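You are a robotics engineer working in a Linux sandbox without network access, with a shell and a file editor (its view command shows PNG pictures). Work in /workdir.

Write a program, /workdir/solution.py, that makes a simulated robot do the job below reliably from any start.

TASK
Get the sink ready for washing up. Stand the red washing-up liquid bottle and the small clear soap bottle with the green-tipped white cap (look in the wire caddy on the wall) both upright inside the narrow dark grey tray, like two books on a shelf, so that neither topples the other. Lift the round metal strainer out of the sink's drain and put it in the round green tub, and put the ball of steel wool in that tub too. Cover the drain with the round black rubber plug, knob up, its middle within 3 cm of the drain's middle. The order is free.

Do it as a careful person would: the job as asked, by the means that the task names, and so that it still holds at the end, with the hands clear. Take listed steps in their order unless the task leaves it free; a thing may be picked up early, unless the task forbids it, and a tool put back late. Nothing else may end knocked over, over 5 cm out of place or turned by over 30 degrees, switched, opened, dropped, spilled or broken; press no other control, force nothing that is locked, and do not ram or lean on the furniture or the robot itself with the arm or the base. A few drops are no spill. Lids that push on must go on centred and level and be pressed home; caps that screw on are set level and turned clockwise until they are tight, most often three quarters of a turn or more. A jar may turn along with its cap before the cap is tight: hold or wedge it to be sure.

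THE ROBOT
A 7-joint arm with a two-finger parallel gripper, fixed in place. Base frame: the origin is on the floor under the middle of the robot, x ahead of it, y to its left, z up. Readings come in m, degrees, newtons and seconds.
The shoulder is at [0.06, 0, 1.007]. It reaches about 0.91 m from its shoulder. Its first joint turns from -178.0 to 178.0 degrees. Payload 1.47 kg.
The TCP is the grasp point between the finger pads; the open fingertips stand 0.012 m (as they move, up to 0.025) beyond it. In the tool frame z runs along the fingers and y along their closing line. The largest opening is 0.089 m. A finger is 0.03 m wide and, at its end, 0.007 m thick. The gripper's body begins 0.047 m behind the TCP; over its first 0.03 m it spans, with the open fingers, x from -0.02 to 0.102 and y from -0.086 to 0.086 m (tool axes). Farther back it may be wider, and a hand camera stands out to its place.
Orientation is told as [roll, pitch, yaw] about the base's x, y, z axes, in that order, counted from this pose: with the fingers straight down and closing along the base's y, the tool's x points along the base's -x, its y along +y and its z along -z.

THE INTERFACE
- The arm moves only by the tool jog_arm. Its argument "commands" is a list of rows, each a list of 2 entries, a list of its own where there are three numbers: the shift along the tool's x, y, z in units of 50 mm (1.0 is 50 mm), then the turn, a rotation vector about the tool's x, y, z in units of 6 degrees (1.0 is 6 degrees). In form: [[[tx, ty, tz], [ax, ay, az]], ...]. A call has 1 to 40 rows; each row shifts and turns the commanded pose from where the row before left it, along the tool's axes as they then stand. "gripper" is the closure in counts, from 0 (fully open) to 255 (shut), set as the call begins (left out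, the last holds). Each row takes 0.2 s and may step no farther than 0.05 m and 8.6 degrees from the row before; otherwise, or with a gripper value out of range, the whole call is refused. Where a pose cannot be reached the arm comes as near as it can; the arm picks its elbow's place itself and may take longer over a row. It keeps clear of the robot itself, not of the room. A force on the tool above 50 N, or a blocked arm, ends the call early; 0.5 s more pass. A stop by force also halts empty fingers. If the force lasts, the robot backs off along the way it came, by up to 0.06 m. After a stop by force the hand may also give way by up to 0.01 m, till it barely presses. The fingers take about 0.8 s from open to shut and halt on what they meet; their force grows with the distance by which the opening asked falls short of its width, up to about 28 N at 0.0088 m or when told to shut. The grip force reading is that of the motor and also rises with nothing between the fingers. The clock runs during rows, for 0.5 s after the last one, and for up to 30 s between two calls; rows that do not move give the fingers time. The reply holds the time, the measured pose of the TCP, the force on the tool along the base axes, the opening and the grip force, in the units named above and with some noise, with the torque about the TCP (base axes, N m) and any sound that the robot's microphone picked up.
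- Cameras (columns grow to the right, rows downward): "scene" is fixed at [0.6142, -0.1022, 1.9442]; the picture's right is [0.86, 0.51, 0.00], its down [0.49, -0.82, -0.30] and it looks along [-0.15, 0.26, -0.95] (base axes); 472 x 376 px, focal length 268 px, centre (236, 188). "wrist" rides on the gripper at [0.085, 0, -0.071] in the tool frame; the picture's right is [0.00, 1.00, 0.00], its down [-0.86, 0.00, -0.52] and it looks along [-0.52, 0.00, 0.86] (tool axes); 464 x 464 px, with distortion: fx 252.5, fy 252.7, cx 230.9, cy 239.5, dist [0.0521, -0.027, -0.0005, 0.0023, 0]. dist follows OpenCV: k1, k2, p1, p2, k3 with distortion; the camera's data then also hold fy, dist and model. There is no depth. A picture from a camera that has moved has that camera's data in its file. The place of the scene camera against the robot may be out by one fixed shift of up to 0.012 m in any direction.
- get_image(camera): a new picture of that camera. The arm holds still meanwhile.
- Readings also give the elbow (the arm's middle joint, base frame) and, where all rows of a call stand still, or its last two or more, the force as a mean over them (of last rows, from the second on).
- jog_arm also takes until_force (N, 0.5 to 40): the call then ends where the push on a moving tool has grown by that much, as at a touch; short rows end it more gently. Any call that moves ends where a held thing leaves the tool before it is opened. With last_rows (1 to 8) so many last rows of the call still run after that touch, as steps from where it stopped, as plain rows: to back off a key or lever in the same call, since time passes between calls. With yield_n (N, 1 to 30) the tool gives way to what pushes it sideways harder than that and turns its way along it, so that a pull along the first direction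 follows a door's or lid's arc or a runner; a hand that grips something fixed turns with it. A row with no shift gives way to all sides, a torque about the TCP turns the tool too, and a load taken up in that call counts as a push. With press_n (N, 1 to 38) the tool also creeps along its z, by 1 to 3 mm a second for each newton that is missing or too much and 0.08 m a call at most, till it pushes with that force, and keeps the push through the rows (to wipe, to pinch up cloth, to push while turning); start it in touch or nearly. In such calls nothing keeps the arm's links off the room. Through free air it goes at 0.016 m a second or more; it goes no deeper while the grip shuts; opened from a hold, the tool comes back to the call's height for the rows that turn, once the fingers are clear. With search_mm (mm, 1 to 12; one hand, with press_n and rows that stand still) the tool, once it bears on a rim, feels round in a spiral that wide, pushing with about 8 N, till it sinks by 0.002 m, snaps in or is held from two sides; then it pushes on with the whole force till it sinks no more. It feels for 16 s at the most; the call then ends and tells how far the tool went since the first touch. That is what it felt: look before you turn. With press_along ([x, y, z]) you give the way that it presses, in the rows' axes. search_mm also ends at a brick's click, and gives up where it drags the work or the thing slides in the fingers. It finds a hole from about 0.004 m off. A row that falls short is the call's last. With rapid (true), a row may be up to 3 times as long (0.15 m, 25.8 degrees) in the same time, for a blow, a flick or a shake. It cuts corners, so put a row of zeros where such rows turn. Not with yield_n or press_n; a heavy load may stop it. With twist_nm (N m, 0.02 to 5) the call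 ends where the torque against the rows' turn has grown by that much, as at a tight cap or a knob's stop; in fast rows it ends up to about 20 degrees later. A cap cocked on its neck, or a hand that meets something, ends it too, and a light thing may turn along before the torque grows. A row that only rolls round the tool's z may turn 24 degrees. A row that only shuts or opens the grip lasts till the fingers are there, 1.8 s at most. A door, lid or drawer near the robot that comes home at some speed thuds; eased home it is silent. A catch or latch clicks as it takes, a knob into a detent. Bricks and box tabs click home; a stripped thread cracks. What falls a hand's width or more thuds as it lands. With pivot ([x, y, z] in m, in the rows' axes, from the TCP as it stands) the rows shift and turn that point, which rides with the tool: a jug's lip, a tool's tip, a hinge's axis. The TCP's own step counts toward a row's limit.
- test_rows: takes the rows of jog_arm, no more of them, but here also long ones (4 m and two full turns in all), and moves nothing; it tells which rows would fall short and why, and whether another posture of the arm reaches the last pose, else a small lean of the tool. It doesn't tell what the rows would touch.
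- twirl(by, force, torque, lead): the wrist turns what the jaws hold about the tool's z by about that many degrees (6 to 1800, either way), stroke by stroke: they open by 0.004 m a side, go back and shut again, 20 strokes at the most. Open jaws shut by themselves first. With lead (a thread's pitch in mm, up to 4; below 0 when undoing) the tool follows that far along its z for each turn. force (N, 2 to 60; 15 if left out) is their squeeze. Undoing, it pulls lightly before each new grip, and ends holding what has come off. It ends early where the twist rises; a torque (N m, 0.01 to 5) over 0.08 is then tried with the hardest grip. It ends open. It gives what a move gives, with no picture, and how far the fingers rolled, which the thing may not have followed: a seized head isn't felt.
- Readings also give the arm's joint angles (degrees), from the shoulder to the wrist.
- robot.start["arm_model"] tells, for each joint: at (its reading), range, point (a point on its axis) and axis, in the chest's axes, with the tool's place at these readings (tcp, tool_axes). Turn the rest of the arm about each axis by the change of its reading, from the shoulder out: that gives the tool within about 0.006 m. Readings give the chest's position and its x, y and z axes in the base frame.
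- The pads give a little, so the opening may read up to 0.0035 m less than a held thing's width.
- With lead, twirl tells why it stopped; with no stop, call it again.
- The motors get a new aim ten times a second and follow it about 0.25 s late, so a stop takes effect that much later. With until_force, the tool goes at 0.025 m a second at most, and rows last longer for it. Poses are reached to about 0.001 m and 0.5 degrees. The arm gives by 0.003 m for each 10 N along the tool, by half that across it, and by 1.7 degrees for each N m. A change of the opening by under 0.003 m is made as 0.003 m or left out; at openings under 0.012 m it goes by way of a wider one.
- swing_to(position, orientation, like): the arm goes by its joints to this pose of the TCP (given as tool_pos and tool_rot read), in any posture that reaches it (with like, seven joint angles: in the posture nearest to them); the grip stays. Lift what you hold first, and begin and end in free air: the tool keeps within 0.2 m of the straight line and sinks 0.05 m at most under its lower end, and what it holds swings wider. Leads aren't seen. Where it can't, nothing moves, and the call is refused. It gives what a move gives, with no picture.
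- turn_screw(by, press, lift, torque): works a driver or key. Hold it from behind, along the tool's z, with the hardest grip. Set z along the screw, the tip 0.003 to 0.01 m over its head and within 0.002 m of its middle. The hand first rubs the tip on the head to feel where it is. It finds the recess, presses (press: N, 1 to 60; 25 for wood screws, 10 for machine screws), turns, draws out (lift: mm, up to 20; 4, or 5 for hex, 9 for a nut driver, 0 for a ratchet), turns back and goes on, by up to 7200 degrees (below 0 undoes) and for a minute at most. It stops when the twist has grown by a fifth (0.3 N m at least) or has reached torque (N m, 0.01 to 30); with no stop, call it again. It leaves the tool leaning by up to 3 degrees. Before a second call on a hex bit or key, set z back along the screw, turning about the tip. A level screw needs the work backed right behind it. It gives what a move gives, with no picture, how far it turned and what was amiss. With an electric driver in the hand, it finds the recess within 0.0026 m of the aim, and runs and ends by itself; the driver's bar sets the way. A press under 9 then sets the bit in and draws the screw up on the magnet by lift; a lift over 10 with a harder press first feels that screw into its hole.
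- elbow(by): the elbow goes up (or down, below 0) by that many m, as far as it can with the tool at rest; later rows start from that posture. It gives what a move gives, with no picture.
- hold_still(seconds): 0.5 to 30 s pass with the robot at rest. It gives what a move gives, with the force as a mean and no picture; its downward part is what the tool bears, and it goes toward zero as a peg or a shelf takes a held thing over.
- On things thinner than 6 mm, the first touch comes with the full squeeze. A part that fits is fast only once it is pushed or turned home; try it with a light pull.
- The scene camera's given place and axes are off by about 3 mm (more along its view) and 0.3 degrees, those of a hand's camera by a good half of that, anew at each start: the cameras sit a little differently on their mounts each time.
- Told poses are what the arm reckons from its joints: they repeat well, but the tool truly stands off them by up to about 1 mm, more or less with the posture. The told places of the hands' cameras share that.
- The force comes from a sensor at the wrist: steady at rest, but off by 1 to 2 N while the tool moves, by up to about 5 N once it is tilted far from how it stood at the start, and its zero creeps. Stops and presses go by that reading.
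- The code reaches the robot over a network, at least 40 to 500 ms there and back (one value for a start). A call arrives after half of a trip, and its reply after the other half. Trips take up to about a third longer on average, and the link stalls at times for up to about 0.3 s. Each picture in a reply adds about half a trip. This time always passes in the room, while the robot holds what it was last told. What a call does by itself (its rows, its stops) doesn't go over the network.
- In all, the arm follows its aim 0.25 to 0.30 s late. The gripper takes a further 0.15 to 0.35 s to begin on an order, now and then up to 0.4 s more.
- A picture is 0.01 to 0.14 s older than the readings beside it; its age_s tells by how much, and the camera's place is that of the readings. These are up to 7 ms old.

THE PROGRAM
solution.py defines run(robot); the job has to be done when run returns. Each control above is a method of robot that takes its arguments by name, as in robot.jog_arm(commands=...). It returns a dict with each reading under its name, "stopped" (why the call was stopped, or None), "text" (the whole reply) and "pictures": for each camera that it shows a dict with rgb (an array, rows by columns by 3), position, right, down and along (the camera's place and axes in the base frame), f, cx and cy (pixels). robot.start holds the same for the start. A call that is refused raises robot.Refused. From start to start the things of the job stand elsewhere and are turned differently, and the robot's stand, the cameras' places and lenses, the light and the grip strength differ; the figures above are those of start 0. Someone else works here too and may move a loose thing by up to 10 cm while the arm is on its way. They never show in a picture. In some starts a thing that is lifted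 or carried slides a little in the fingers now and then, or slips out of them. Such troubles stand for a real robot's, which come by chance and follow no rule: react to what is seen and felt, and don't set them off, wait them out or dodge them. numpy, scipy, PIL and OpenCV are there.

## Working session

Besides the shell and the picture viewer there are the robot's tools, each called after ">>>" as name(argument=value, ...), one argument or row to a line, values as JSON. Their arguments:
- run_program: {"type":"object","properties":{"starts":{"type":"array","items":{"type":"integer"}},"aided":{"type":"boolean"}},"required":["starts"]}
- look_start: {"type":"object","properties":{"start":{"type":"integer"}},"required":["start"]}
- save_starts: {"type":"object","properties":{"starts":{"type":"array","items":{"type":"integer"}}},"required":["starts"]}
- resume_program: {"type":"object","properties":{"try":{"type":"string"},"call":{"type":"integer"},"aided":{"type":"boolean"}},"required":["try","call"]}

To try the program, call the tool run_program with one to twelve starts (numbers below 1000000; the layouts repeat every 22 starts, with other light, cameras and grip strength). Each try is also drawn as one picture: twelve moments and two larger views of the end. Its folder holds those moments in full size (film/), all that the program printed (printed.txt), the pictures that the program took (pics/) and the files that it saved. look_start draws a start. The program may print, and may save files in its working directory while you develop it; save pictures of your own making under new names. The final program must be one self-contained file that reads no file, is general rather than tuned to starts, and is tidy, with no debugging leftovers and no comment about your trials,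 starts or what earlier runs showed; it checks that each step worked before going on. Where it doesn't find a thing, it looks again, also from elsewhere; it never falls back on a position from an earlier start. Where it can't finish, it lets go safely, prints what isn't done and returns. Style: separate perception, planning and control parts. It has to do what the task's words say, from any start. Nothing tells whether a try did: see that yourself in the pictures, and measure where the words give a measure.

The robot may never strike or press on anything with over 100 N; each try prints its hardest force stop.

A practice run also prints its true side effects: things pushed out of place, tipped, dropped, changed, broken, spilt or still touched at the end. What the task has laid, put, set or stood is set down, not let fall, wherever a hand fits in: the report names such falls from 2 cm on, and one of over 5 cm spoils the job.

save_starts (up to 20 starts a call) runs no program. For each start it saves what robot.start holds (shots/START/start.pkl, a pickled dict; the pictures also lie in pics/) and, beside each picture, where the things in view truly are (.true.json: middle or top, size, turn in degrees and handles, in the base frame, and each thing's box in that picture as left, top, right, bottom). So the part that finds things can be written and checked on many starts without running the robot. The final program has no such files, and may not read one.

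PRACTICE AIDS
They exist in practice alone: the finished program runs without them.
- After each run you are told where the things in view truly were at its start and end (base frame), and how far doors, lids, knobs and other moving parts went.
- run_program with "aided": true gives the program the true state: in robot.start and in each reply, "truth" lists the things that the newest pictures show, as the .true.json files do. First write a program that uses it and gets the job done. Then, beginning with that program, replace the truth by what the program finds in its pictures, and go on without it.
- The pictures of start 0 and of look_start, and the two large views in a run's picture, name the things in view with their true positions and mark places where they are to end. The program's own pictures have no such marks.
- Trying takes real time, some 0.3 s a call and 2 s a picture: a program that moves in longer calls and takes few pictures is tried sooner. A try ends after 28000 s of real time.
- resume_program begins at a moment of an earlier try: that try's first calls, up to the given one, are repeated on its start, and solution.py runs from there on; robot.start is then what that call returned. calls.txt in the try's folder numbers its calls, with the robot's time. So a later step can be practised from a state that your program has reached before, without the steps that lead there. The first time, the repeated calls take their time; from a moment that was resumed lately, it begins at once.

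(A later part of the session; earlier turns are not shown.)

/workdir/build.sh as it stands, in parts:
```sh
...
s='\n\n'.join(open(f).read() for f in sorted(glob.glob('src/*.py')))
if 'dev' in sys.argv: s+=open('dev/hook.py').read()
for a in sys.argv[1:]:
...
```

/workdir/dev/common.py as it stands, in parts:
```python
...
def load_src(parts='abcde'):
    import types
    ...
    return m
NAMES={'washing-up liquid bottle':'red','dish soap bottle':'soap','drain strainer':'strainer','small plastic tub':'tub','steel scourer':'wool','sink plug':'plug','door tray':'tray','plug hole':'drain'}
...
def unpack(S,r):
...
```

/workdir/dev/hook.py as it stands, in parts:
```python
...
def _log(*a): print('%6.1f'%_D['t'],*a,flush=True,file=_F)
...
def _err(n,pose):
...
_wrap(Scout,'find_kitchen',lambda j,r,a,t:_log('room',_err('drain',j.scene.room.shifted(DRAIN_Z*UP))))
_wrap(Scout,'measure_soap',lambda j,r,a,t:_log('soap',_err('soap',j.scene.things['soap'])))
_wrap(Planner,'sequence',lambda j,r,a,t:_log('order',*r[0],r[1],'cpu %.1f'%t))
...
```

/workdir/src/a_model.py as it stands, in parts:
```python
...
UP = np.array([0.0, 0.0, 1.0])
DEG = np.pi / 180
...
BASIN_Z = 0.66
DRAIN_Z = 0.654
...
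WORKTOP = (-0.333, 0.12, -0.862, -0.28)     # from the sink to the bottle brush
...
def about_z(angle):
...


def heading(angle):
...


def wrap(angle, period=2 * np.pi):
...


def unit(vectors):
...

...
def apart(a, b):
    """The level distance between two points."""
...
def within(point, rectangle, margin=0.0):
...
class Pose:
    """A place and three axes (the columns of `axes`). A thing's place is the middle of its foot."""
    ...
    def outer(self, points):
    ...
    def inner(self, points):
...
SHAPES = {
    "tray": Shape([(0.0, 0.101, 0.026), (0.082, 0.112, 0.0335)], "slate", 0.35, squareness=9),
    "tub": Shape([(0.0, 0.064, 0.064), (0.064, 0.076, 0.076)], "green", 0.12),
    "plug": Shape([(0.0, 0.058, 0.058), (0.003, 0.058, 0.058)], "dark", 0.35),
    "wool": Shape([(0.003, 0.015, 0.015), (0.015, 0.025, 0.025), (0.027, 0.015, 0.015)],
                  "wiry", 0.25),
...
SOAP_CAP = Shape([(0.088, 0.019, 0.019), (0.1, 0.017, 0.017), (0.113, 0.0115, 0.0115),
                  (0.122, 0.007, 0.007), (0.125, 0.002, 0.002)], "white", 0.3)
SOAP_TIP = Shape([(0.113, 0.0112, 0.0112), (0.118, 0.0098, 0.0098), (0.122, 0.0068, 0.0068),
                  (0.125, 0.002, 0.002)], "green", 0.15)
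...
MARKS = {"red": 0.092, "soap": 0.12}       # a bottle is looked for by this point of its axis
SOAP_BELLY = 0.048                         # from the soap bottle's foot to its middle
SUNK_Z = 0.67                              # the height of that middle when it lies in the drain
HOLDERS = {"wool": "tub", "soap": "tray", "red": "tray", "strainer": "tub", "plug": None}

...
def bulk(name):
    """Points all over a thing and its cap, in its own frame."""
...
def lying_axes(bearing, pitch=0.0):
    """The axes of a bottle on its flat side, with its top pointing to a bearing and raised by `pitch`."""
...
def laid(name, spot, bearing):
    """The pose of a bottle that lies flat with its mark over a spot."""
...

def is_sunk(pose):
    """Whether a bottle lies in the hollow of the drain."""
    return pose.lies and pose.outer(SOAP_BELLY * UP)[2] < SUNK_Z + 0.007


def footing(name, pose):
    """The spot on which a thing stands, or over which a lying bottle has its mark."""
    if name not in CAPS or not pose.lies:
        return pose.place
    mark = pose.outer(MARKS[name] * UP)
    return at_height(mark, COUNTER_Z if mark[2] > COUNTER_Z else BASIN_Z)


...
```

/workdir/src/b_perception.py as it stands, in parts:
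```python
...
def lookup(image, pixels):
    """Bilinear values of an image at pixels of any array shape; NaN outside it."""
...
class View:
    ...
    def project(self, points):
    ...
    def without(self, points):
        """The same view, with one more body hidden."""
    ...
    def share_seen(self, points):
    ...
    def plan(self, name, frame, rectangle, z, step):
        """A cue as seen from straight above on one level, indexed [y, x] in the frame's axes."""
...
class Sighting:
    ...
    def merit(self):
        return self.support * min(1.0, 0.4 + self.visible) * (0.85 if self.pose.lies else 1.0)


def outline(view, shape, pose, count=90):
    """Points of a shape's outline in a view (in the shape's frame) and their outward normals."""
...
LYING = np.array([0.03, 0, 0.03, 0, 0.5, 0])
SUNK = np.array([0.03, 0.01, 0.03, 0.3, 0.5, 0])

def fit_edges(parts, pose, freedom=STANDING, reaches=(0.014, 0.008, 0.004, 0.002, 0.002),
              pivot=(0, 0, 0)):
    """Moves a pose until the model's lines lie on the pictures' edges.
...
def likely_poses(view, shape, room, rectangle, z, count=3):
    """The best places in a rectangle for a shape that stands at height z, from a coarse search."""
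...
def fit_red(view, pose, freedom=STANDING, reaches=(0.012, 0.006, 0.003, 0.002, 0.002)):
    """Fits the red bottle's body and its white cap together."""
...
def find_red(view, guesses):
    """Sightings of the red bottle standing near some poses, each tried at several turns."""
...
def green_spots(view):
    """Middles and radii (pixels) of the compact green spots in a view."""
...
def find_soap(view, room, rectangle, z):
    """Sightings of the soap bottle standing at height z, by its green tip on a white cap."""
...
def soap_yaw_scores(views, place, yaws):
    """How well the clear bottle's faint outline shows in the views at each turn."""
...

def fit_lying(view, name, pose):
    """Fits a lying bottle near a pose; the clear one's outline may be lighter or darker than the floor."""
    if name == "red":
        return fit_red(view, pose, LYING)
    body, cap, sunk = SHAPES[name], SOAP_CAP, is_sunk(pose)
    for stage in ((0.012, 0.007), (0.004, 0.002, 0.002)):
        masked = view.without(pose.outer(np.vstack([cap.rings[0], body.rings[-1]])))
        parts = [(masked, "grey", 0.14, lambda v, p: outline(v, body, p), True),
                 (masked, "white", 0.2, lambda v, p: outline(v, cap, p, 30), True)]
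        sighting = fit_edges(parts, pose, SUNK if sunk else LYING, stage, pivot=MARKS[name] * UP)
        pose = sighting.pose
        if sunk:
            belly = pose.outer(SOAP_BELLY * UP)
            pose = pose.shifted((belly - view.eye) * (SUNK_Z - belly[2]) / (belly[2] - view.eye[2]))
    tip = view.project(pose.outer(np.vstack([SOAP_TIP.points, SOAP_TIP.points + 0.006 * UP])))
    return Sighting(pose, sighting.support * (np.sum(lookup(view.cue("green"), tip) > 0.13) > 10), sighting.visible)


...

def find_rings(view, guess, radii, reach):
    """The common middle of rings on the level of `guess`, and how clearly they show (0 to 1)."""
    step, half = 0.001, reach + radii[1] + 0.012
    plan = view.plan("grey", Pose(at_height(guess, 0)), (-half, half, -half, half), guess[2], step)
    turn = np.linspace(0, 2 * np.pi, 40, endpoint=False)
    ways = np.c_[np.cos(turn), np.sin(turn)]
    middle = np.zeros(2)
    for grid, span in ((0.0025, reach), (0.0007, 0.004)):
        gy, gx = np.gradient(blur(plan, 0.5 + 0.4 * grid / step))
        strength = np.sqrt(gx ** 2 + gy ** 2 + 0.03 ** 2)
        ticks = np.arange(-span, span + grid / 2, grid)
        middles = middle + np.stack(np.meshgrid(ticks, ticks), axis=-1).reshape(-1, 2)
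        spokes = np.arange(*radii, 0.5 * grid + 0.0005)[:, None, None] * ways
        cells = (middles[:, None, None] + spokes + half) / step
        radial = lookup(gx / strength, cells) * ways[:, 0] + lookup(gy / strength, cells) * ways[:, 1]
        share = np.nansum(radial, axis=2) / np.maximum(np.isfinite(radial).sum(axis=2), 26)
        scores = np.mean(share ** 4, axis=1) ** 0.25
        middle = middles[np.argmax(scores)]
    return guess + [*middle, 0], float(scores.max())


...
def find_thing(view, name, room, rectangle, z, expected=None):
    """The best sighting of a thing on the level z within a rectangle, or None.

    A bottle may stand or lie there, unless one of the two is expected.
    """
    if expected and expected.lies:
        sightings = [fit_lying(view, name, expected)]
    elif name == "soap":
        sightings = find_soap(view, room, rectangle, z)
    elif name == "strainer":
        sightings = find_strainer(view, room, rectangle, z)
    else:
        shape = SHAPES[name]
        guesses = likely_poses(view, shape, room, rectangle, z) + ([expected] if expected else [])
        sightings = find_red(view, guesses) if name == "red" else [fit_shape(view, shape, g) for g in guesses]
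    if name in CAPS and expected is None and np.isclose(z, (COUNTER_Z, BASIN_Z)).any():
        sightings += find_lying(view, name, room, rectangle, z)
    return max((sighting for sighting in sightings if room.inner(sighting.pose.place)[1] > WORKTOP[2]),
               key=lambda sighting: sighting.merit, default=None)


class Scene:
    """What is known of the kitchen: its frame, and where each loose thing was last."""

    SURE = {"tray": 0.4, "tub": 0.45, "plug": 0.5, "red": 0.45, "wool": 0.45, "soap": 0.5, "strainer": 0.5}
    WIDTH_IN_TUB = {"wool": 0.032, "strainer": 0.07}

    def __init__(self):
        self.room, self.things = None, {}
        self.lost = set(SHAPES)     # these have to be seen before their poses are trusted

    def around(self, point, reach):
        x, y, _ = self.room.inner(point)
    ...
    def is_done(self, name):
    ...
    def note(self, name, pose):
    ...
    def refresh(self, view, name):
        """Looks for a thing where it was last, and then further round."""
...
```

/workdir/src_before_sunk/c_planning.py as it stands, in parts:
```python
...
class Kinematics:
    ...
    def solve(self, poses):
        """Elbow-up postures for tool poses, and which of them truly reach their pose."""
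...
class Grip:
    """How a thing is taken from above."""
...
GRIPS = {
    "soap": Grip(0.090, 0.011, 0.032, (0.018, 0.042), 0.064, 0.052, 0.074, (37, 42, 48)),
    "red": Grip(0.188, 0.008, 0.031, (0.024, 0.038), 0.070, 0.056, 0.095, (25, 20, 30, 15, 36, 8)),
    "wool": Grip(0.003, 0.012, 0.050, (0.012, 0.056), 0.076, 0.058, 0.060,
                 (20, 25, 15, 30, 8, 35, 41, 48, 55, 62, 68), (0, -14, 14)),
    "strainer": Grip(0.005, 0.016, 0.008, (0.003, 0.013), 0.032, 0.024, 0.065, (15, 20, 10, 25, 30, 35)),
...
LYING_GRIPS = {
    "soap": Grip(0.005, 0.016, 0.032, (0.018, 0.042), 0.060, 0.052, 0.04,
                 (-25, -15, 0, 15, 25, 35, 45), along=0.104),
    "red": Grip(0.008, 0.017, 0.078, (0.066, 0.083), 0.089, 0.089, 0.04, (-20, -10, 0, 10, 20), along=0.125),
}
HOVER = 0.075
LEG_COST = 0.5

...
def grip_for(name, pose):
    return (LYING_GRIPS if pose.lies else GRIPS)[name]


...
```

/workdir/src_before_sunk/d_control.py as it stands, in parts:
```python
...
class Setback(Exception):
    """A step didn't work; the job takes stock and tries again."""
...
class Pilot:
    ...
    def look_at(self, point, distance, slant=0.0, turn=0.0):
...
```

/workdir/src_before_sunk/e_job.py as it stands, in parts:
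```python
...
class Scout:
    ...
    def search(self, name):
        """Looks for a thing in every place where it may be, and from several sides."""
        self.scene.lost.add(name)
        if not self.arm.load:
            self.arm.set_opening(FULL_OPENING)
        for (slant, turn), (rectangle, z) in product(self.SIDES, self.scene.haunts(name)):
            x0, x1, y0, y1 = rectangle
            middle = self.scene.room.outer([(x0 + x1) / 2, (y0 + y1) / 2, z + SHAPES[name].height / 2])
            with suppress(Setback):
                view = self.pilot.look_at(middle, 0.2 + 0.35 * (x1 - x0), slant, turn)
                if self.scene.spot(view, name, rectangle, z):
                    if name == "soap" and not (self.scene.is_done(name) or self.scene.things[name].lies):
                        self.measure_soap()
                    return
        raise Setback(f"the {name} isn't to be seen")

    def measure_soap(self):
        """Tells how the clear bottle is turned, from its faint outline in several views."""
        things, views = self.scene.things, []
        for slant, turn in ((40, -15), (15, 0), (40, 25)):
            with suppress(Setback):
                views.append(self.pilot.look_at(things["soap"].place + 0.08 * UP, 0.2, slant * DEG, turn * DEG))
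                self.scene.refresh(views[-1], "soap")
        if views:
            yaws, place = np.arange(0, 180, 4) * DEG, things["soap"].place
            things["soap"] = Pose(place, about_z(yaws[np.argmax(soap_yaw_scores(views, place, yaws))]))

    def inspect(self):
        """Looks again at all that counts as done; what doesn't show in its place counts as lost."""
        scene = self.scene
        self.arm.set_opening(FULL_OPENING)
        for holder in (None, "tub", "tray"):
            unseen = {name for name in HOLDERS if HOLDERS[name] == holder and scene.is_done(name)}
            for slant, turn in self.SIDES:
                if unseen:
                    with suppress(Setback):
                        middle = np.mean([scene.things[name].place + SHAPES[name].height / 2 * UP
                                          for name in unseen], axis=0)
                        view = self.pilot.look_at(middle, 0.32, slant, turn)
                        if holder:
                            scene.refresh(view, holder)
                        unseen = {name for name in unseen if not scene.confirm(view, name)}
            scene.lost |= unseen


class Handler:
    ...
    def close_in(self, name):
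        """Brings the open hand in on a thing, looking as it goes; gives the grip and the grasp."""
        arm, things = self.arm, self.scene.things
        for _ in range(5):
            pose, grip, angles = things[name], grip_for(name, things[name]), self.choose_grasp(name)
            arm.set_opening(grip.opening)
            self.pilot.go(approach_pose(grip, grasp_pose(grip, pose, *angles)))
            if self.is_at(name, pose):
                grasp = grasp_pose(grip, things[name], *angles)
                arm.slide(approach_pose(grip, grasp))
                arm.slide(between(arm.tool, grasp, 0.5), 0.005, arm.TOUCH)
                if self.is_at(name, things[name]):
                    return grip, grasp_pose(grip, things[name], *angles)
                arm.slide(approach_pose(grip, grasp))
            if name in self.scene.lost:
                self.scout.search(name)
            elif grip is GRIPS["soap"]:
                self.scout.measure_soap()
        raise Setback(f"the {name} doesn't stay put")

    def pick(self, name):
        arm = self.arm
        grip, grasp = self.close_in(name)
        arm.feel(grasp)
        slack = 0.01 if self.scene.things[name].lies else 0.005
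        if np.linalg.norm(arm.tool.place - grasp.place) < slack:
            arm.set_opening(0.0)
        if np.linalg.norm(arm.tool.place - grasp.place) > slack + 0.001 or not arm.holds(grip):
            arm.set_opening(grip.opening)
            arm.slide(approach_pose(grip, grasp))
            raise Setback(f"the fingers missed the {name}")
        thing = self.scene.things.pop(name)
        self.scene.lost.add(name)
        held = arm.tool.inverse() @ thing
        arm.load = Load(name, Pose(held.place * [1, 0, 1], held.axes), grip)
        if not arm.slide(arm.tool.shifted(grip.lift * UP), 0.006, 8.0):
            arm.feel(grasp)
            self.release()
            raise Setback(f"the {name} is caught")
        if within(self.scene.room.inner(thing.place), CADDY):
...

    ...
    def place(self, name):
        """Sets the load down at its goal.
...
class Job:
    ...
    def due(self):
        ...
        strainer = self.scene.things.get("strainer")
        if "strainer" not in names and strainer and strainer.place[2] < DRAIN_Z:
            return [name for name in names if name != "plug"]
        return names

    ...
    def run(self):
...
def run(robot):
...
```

```bash
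cd /workdir && python3 - <<'E'
p='src/a_model.py'; s=open(p).read()
old=s[s.index('def is_sunk(pose):'):s.index('def footing(')]
s=s.replace(old,'')
s=s.replace('''SOAP_BELLY = 0.048                         # from the soap bottle's foot to its middle
SUNK_Z = 0.67                              # the height of that middle when it lies in the drain
''','')
open(p,'w').write(s)

p='src/b_perception.py'; s=open(p).read()
s=s.replace("SUNK = np.array([0.03, 0.01, 0.03, 0.3, 0.5, 0])","SLANTING = np.array([0.03, 0.03, 0.03, 0.5, 0.5, 0])")
old=s[s.index('def fit_lying('):s.index('def find_rings(')]
new='''def fit_lying_soap(views, pose, freedom=LYING):
    """Fits the lying soap bottle near a pose; its outline may be lighter or darker than the floor."""
    body, cap = SHAPES["soap"], SOAP_CAP
    for stage in ((0.012, 0.007), (0.004, 0.002, 0.002)):
        parts = [(view, "green", SOAP_TIP.contrast, lambda v, p: outline(v, SOAP_TIP, p, 24), False) for view in views]
        for view in views:
            masked = view.without(pose.outer(np.vstack([cap.rings[0], body.rings[-1]])))
            parts += [(masked, "grey", 0.14, lambda v, p: outline(v, body, p), True),
                      (masked, "white", 0.2, lambda v, p: outline(v, cap, p, 30), True)]
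        sighting = fit_edges(parts, pose, freedom, stage, pivot=MARKS["soap"] * UP)
        pose = sighting.pose
    tip = pose.outer(np.vstack([SOAP_TIP.points, SOAP_TIP.points + 0.006 * UP]))
    shows_tip = any(np.sum(lookup(view.cue("green"), view.project(tip)) > 0.13) > 10 for view in views)
    return replace(sighting, support=sighting.support * shows_tip)


def fit_lying(view, name, pose):
    return fit_red(view, pose, LYING) if name == "red" else fit_lying_soap([view], pose)


def find_lying(view, name, room, rectangle, z):
    """Sightings of a bottle lying on the level z, tried every way round on each patch of its colour."""
    cue, level, least, most = ("red", 0.22, 0.06, 0.13) if name == "red" else ("green", 0.15, 0.003, 0.016)
    step, area = 0.0015, np.array(rectangle) + [-0.1, 0.1, -0.1, 0.1]
    coloured = np.nan_to_num(view.plan(cue, room, area, z + SHAPES[name].half[1], step)) > level
    sightings = []
    for patch in cv2.findContours(coloured.astype(np.uint8), cv2.RETR_EXTERNAL, cv2.CHAIN_APPROX_NONE)[0]:
        middle, radius = cv2.minEnclosingCircle(patch)
        spot = area[::2] + step * np.array(middle)
        if least < step * radius < most and within(spot, rectangle, 0.03):
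            sightings += [fit_lying(view, name, laid(name, room.outer([*spot, z]), bearing))
                          for bearing in np.arange(0, 360, 10) * DEG]
    return sightings


def lying_soap_pose(views, pose):
    """The pose of the lying soap bottle from several views; either end may dip, as into the drain."""
    tip = pose.outer(MARKS["soap"] * UP)
    rays = [(view.eye, view.ray(middle)) for view in views for middle, _ in green_spots(view)]
    weights, sums = 1e-4 * np.eye(3), 1e-4 * tip
    for eye, ray in rays:
        across = np.eye(3) - np.outer(ray, ray)
        if np.linalg.norm(across @ (tip - eye)) < 0.04:
            weights, sums = weights + across, sums + across @ eye
    tip = np.linalg.solve(weights, sums)
    rise = tip[2] - footing("soap", pose)[2] - 0.015
    turns = [lying_axes(bearing, np.arctan(rise / 0.06)) for bearing in np.arange(0, 360, 10) * DEG]
    return max((fit_lying_soap(views, Pose(tip - 0.117 * axes[:, 2], axes), SLANTING) for axes in turns),
               key=lambda sighting: sighting.merit).pose


'''
s=s.replace(old,new)
open(p,'w').write(s)
E
cat > dev/e11.py <<'E'
from common import *
import multiprocessing as mp, itertools
S=load_src('abc')
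def load(f):
    r=unpack(S,pickle.load(open(f,'rb')))
    if r['load'] or not r['truth'] or not any(k in r['tag'] for k in('search','is_at','measure')): return
    t={t['name']:t for t in r['truth']}.get('dish soap bottle')
    if not t or t.get('tilt',0)<30: return None
    c=np.array(t['centre']); b=np.radians(t['yaw']-90); p=np.radians(90-t['tilt'])
    ax=S.lying_axes(b,p); r['P']=S.Pose(c-0.0525*ax[:,2],ax); v=r['view']; r['c']=c; r['n']=f[-7:-4]
    if v.share_seen(r['P'].outer(S.bulk('soap')))<0.6 or np.linalg.norm(v.eye-c)>0.5: return
    return r
def err(pose,P):
    b=P.bearing; e=(pose.outer([0,0,.048])-P.outer([0,0,.048]))*1000
    return 'ac %3.0f al %3.0f z %3.0f yaw %4.0f pit %3.0f'%(e@S.heading(b+np.pi/2),e@S.heading(b),e[2],np.degrees(S.wrap(pose.bearing-b)),np.degrees(P.tilt-pose.tilt))
def one(run):
    rs=[r for r in map(load,sorted(glob.glob(f'/workdir/runs/{run}/v*.pkl'))[11:80]) if r]
    rng=np.random.default_rng(0); out=[]
    for k in range(200):
        g=[rs[i] for i in rng.choice(len(rs),3,replace=False)]
        if max(np.linalg.norm(r['c']-g[0]['c']) for r in g)>0.002: continue
        d=[S.unit(r['view'].eye-r['c']) for r in g]; ang=sorted(np.degrees(np.arccos(min(1,a@b))) for a,b in itertools.combinations(d,2))
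        if ang[2]<18 or ang[0]<5: continue
        ly=max(S.find_lying(g[0]['view'],'soap',g[0]['room'],S.BASIN_FLOOR,S.BASIN_Z),key=lambda s:s.merit,default=None)
        if not ly: continue
        t0=time.time(); p=S.lying_soap_pose([r['view'] for r in g],ly.pose); dt=time.time()-t0
        out.append('%s %s ang %2.0f first s %.2f %s | %s %.1fs conf %s'%(run[-9:],','.join(r['n'] for r in g),ang[2],ly.support,err(ly.pose,g[0]['P'])[20:28],err(p,g[0]['P']),dt,' '.join('%.2f'%S.fit_lying(r['view'],'soap',p).support for r in g)))
        if len(out)>=6: break
    return out
if __name__=='__main__':
    with mp.Pool(2) as P:
        for o in P.map(one,sys.argv[1:] or ('018_start0','018_start1','018_start2','018_start3','012_start28','012_start31')): print('\n'.join(o))
E
cd dev && OMP_NUM_THREADS=1 OPENBLAS_NUM_THREADS=1 python3 e11.py
```

```text
18_start0 018,022,020 ang 26 first s 0.56 yaw    7 | ac  12 al  -0 z  -4 yaw   -5 pit  44 1.3s conf 0.49 0.53 0.00
18_start0 061,052,056 ang 51 first s 0.56 yaw   -2 | ac   0 al  -0 z  -2 yaw   -4 pit  -0 1.3s conf 0.72 0.69 0.69
18_start0 068,059,034 ang 40 first s 0.52 yaw   -6 | ac  -0 al  -1 z  -3 yaw   -4 pit   1 1.3s conf 0.82 0.68 0.82
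18_start0 069,052,019 ang 46 first s 0.54 yaw   -4 | ac   0 al  -1 z  -3 yaw   -4 pit  -0 1.3s conf 0.74 0.72 0.92
18_start0 028,069,023 ang 46 first s 0.59 yaw   -7 | ac   0 al  -1 z  -2 yaw   -4 pit  -1 1.3s conf 0.70 0.80 0.78
18_start0 036,050,022 ang 42 first s 0.50 yaw    2 | ac   0 al  -1 z  -3 yaw   -4 pit   0 1.3s conf 0.70 0.77 0.72
18_start1 050,042,047 ang 57 first s 0.54 yaw   -0 | ac   2 al   5 z   9 yaw   -3 pit  -7 1.4s conf 0.64 0.71 0.67
18_start1 076,041,048 ang 51 first s 0.55 yaw  -13 | ac   2 al   5 z   9 yaw   -3 pit  -7 1.3s conf 0.66 0.67 0.66
18_start1 045,076,074 ang 57 first s 0.54 yaw    4 | ac   3 al   7 z   9 yaw   -4 pit  -6 1.3s conf 0.67 0.67 0.66
18_start1 070,075,049 ang 30 first s 0.75 yaw   -1 | ac  -0 al   3 z  -1 yaw   -1 pit   1 1.3s conf 0.86 0.69 0.83
18_start1 027,028,026 ang 50 first s 0.59 yaw    4 | ac   0 al   3 z  -1 yaw   -1 pit   1 1.3s conf 0.65 0.82 0.81
18_start1 053,068,044 ang 65 first s 0.52 yaw   -3 | ac   2 al   5 z   8 yaw   -3 pit  -7 1.4s conf 0.72 0.68 0.64
18_start2 026,043,049 ang 51 first s 0.55 yaw   -3 | ac   3 al  -4 z   8 yaw   -6 pit  -7 1.4s conf 0.72 0.66 0.83
18_start2 032,065,057 ang 51 first s 0.48 yaw   -3 | ac   3 al  -3 z   9 yaw   -6 pit  -7 1.3s conf 0.74 0.73 0.87
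18_start2 040,019,063 ang 51 first s 0.66 yaw   -2 | ac  -4 al  -1 z   6 yaw    3 pit  -3 1.3s conf 0.71 0.74 0.87
18_start2 024,026,023 ang 51 first s 0.60 yaw  -19 | ac   3 al  -3 z   7 yaw   -6 pit  -7 1.4s conf 0.87 0.75 0.66
18_start2 068,017,012 ang 57 first s 0.69 yaw   -2 | ac  -3 al   1 z   5 yaw    1 pit  -2 1.3s conf 0.59 0.82 0.81
18_start2 038,039,067 ang 44 first s 0.61 yaw  -19 | ac  -4 al  -2 z   4 yaw    2 pit  -4 1.3s conf 0.79 0.74 0.89
18_start3 031,035,034 ang 51 first s 0.93 yaw    0 | ac   1 al   3 z  -2 yaw    0 pit   3 1.3s conf 0.92 0.84 0.75
18_start3 033,030,035 ang 50 first s 0.96 yaw    0 | ac   1 al   3 z  -2 yaw   -0 pit   3 1.4s conf 0.90 0.74 0.82
18_start3 033,034,035 ang 50 first s 0.96 yaw    0 | ac   1 al   3 z  -2 yaw    0 pit   3 1.4s conf 0.89 0.76 0.83
18_start3 033,032,035 ang 50 first s 0.96 yaw    0 | ac   1 al   3 z  -2 yaw    0 pit   3 1.3s conf 0.90 0.77 0.85
18_start3 026,025,027 ang 46 first s 0.89 yaw    1 | ac   0 al   3 z   1 yaw    0 pit   3 1.3s conf 0.84 0.75 0.80
18_start3 031,035,030 ang 51 first s 0.93 yaw    0 | ac   1 al   3 z  -2 yaw   -0 pit   3 1.3s conf 0.91 0.83 0.74
2_start28 053,048,074 ang 44 first s 0.74 yaw    1 | ac  -0 al   5 z   3 yaw    0 pit   0 1.3s conf 0.76 0.77 0.84
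2_start28 058,048,053 ang 44 first s 0.81 yaw    1 | ac  -0 al   5 z   4 yaw    0 pit   0 1.3s conf 0.83 0.76 0.75
2_start28 058,044,053 ang 46 first s 0.81 yaw    1 | ac  -0 al   5 z   4 yaw    0 pit   1 1.3s conf 0.83 0.00 0.76
2_start28 074,037,060 ang 46 first s 0.79 yaw    1 | ac  -0 al   5 z   3 yaw    0 pit   1 1.3s conf 0.83 0.77 0.00
2_start28 064,060,058 ang 39 first s 0.67 yaw   -2 | ac   0 al   5 z   2 yaw    0 pit   1 1.2s conf 0.73 0.00 0.79
2_start28 021,048,060 ang 46 first s 0.73 yaw   -2 | ac  -0 al   4 z   3 yaw   -2 pit  -3 1.2s conf 0.79 0.71 0.00
2_start31 058,050,065 ang 42 first s 0.74 yaw   -3 | ac  -0 al   3 z   3 yaw   -1 pit  -1 1.3s conf 0.83 0.76 0.68
2_start31 054,050,074 ang 35 first s 0.60 yaw   -1 | ac  -0 al   3 z   2 yaw    0 pit   0 1.3s conf 0.73 0.78 0.71
2_start31 060,051,054 ang 35 first s 0.62 yaw    0 | ac   0 al   3 z   2 yaw   -0 pit   1 1.2s conf 0.72 0.67 0.72
2_start31 068,051,018 ang 35 first s 0.64 yaw   -1 | ac  -0 al   3 z   2 yaw    0 pit   1 1.2s conf 0.73 0.68 0.74
2_start31 018,079,040 ang 35 first s 0.65 yaw    0 | ac   0 al   3 z   2 yaw    0 pit   1 1.2s conf 0.77 0.69 0.72
2_start31 079,050,058 ang 42 first s 0.58 yaw    0 | ac  -0 al   3 z   3 yaw   -1 pit  -1 1.2s conf 0.67 0.76 0.83
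```

```bash
cd /workdir && cat > dev/e12.py <<'E'
from common import *
import multiprocessing as mp
S=load_src('abc')
def one(f):
    r=unpack(S,pickle.load(open(f,'rb')))
    if r['load'] or not r['truth'] or not r['room'] or not any(k in r['tag'] for k in('search','survey')) or 'measure' in r['tag']: return
    T={NAMES[t['name']]:t for t in r['truth'] if t['name'] in NAMES}; v=r['view']; room=r['room']; out=[]
    for name in ('soap','red'):
        t=T.get(name)
        for rect,z in ((S.WORKTOP,S.COUNTER_Z),(S.BASIN_FLOOR,S.BASIN_Z)):
            t0=time.time(); ly=S.find_lying(v,name,room,rect,z); dt=time.time()-t0
            ly=[s for s in ly if room.inner(s.pose.place)[1]>S.WORKTOP[2]]
            b=max(ly,key=lambda s:s.merit,default=None)
            truly=t is not None and t.get('tilt',0)>30 and abs(t['centre'][2]-z-0.02)<0.03 and v.share_seen(np.array([t['centre']]))>0
            st=None
            if truly:
                ss=S.find_soap(v,room,rect,z) if name=='soap' else S.find_red(v,S.likely_poses(v,S.SHAPES['red'],room,rect,z))
                st=max([s.merit for s in ss],default=0)
            if b or truly: out.append((name,z,truly,b.merit/0.85 if b else 0,st,dt,f[14:]))
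    return out
if __name__=='__main__':
    fs=sorted(glob.glob('/workdir/runs/01[0128]*/v*.pkl')); rng=np.random.default_rng(0)
    fs=[f for f in fs if int(f[-7:-4])<45 and rng.random()<0.6]
    with mp.Pool(2) as P: R=[x for o in P.map(one,fs,8) if o for x in o]
    for name in ('soap','red'):
        for z in (S.COUNTER_Z,S.BASIN_Z):
            F=sorted([x for x in R if x[:3]==(name,z,False)],key=lambda x:-x[3]); T=[x for x in R if x[:3]==(name,z,True)]
            print(name,z,'false n',len(F),' '.join('%.2f'%x[3] for x in F[:14]),[x[6] for x in F[:3]],'cpu max %.1f'%max([x[5] for x in F+T],default=0))
            print('   true (lying/standing)',' '.join('%.2f/%.2f'%x[3:5] for x in T))
E
cd dev && time OMP_NUM_THREADS=1 OPENBLAS_NUM_THREADS=1 python3 e12.py
```

```text
soap 0.82 false n 25 0.61 0.58 0.55 0.55 0.54 0.53 0.52 0.49 0.48 0.47 0.46 0.46 0.44 0.44 ['012_start22/v019.pkl', '011_start18/v019.pkl', '010_start11/v027.pkl'] cpu max 0.7
   true (lying/standing) 
soap 0.66 false n 0  [] cpu max 0.4
   true (lying/standing) 0.00/0.00 0.65/0.00 0.00/0.00 0.00/0.00 0.81/0.23 0.00/0.00 0.00/0.00 0.72/0.00 0.58/0.00 0.60/0.00 0.00/0.00 0.76/0.00 0.66/0.00 0.74/0.00 0.57/0.00 0.65/0.00 0.75/0.00 0.56/0.00 0.60/0.00 0.55/0.00 0.57/0.00 0.58/0.00 0.55/0.00 0.50/0.00 0.71/0.00 0.45/0.00 0.55/0.00 0.91/0.34 0.62/0.26 0.61/0.23 0.62/0.26 0.60/0.28 0.70/0.22 0.67/0.28 0.65/0.27 0.64/0.29 0.61/0.26 0.68/0.28 0.76/0.26 0.96/0.23
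red 0.82 false n 99 0.51 0.43 0.38 0.37 0.35 0.34 0.34 0.33 0.31 0.30 0.28 0.28 0.27 0.27 ['012_start31/v035.pkl', '012_start28/v014.pkl', '012_start31/v043.pkl'] cpu max 0.3
   true (lying/standing) 0.86/0.37
red 0.66 false n 5 0.40 0.38 0.37 0.37 0.34 ['011_start3/v034.pkl', '011_start3/v028.pkl', '011_start19/v034.pkl'] cpu max 0.2
   true (lying/standing) 
real	0m32.260s
user	0m56.482s
sys	0m4.999s
```

```bash
cd /workdir && python3 - <<'E'
p='src/b_perception.py'; s=open(p).read()
s=s.replace(''' * (0.85 if self.pose.lies else 1.0)''','')
s=s.replace('''               key=lambda sighting: sighting.merit, default=None)''','''               key=lambda sighting: sighting.merit - 0.1 * sighting.pose.lies, default=None)''')
old=s[s.index('def lying_soap_pose('):s.index('def find_rings(')]
new='''def soap_tip(views, guess):
    """The point near a guess where the views' rays to the green tip meet."""
    weights, sums = 1e-4 * np.eye(3), 1e-4 * guess
    for view in views:
        for middle, _ in green_spots(view):
            across = np.eye(3) - np.outer(view.ray(middle), view.ray(middle))
            if np.linalg.norm(across @ (guess - view.eye)) < 0.04:
                weights, sums = weights + across, sums + across @ view.eye
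    return np.linalg.solve(weights, sums)


def turned_soap(views, pose):
    """The sighting, from several views, of the soap bottle with its tip about where a pose has it.

    One that lies may dip with either end, as into the drain.
    """
    if not pose.lies:
        yaws = np.arange(0, 180, 4) * DEG
        return Sighting(Pose(pose.place, about_z(yaws[np.argmax(soap_yaw_scores(views, pose.place, yaws))])), 1, 1)
    tip = soap_tip(views, pose.outer(MARKS["soap"] * UP))
    pitch = np.arctan((tip[2] - footing("soap", pose)[2] - 0.015) / 0.06)
    turns = [lying_axes(bearing, pitch) for bearing in np.arange(0, 360, 10) * DEG]
    return max((fit_lying_soap(views, Pose(tip - 0.117 * axes[:, 2], axes), SLANTING) for axes in turns),
               key=lambda sighting: sighting.merit)


'''
s=s.replace(old,new)
s=s.replace('"soap": 0.5, "strainer"','"soap": 0.45, "strainer"')
open(p,'w').write(s)

p='src/c_planning.py'; s=open(p).read()
s=s.replace('''HOVER = 0.075
''','''BELLY_GRIP = Grip(0.003, 0.014, 0.070, (0.058, 0.076), 0.089, 0.089, 0.05,       # soap, cap down in the drain
                  (0, -10, 10, -20, 20, -30, 30), along=0.04)
HOVER = 0.075
''')
s=s.replace('''    return (LYING_GRIPS if pose.lies else GRIPS)[name]
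''','''    if not pose.lies:
        return GRIPS[name]
    is_sunk = name == "soap" and pose.outer(LYING_GRIPS[name].along * UP)[2] < BASIN_Z + 0.012
    return BELLY_GRIP if is_sunk else LYING_GRIPS[name]
''')
open(p,'w').write(s)

p='src/e_job.py'; s=open(p).read()
old=s[s.index('                if self.scene.spot(view, name, rectangle, z):'):s.index('    def inspect(self):')]
new='''                if self.scene.spot(view, name, rectangle, z):
                    if name != "soap" or self.scene.is_done(name) or self.measure_soap():
                        return
        raise Setback(f"the {name} isn't to be seen")

    def measure_soap(self):
        """Tells from several views how the clear bottle is turned; False if it isn't there after all."""
        scene, views = self.scene, []
        for slant, turn in ((40, -15), (15, 0), (40, 25)):
            with suppress(Setback):
                views.append(self.pilot.look_at(scene.things["soap"].outer(0.08 * UP), 0.2, slant * DEG, turn * DEG))
                if not scene.things["soap"].lies:
                    scene.refresh(views[-1], "soap")
        sighting = views and turned_soap(views, scene.things["soap"])
        if sighting and sighting.merit > 0.55:
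            scene.note("soap", sighting.pose)
        else:
            scene.lost.add("soap")
        return "soap" not in scene.lost

'''
s=s.replace(old,new)
s=s.replace('''            elif grip is GRIPS["soap"]:
                self.scout.measure_soap()''','''            elif name == "soap":
                self.scout.measure_soap()''')
s=s.replace('''        slack = 0.01 if self.scene.things[name].lies else 0.005''','''        slack = 0.012 if self.scene.things[name].lies else 0.005''')
s=s.replace('''        if "strainer" not in names and strainer and strainer.place[2] < DRAIN_Z:''','''        if "strainer" not in names and strainer and apart(strainer.place, self.scene.room.place) < 0.04:''')
open(p,'w').write(s)
p='dev/hook.py'; s=open(p).read()
s=s.replace("_log('soap',_err('soap',j.scene.things['soap'])))","_log('soap',r,_err('soap',j.scene.things['soap']),'tilt %.0f'%np.degrees(j.scene.things['soap'].tilt)))")
s+='''
_ts=turned_soap
def turned_soap(v,p):
    s=_ts(v,p)
    if p.lies: _log('    turned sup %.2f vis %.2f'%(s.support,s.visible))
    return s
'''
open(p,'w').write(s)
E
cat > dev/drop_plan.txt <<'E'
{0:('soap',2,0.7),1:('soap',2,1.0),2:('soap',3,0.6),9:('soap',2,0.5),12:('soap',2,0.85),13:('soap',3,0.3)}
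E
./build.sh dev dev/x_drop.py
```

```text
(no output)
```

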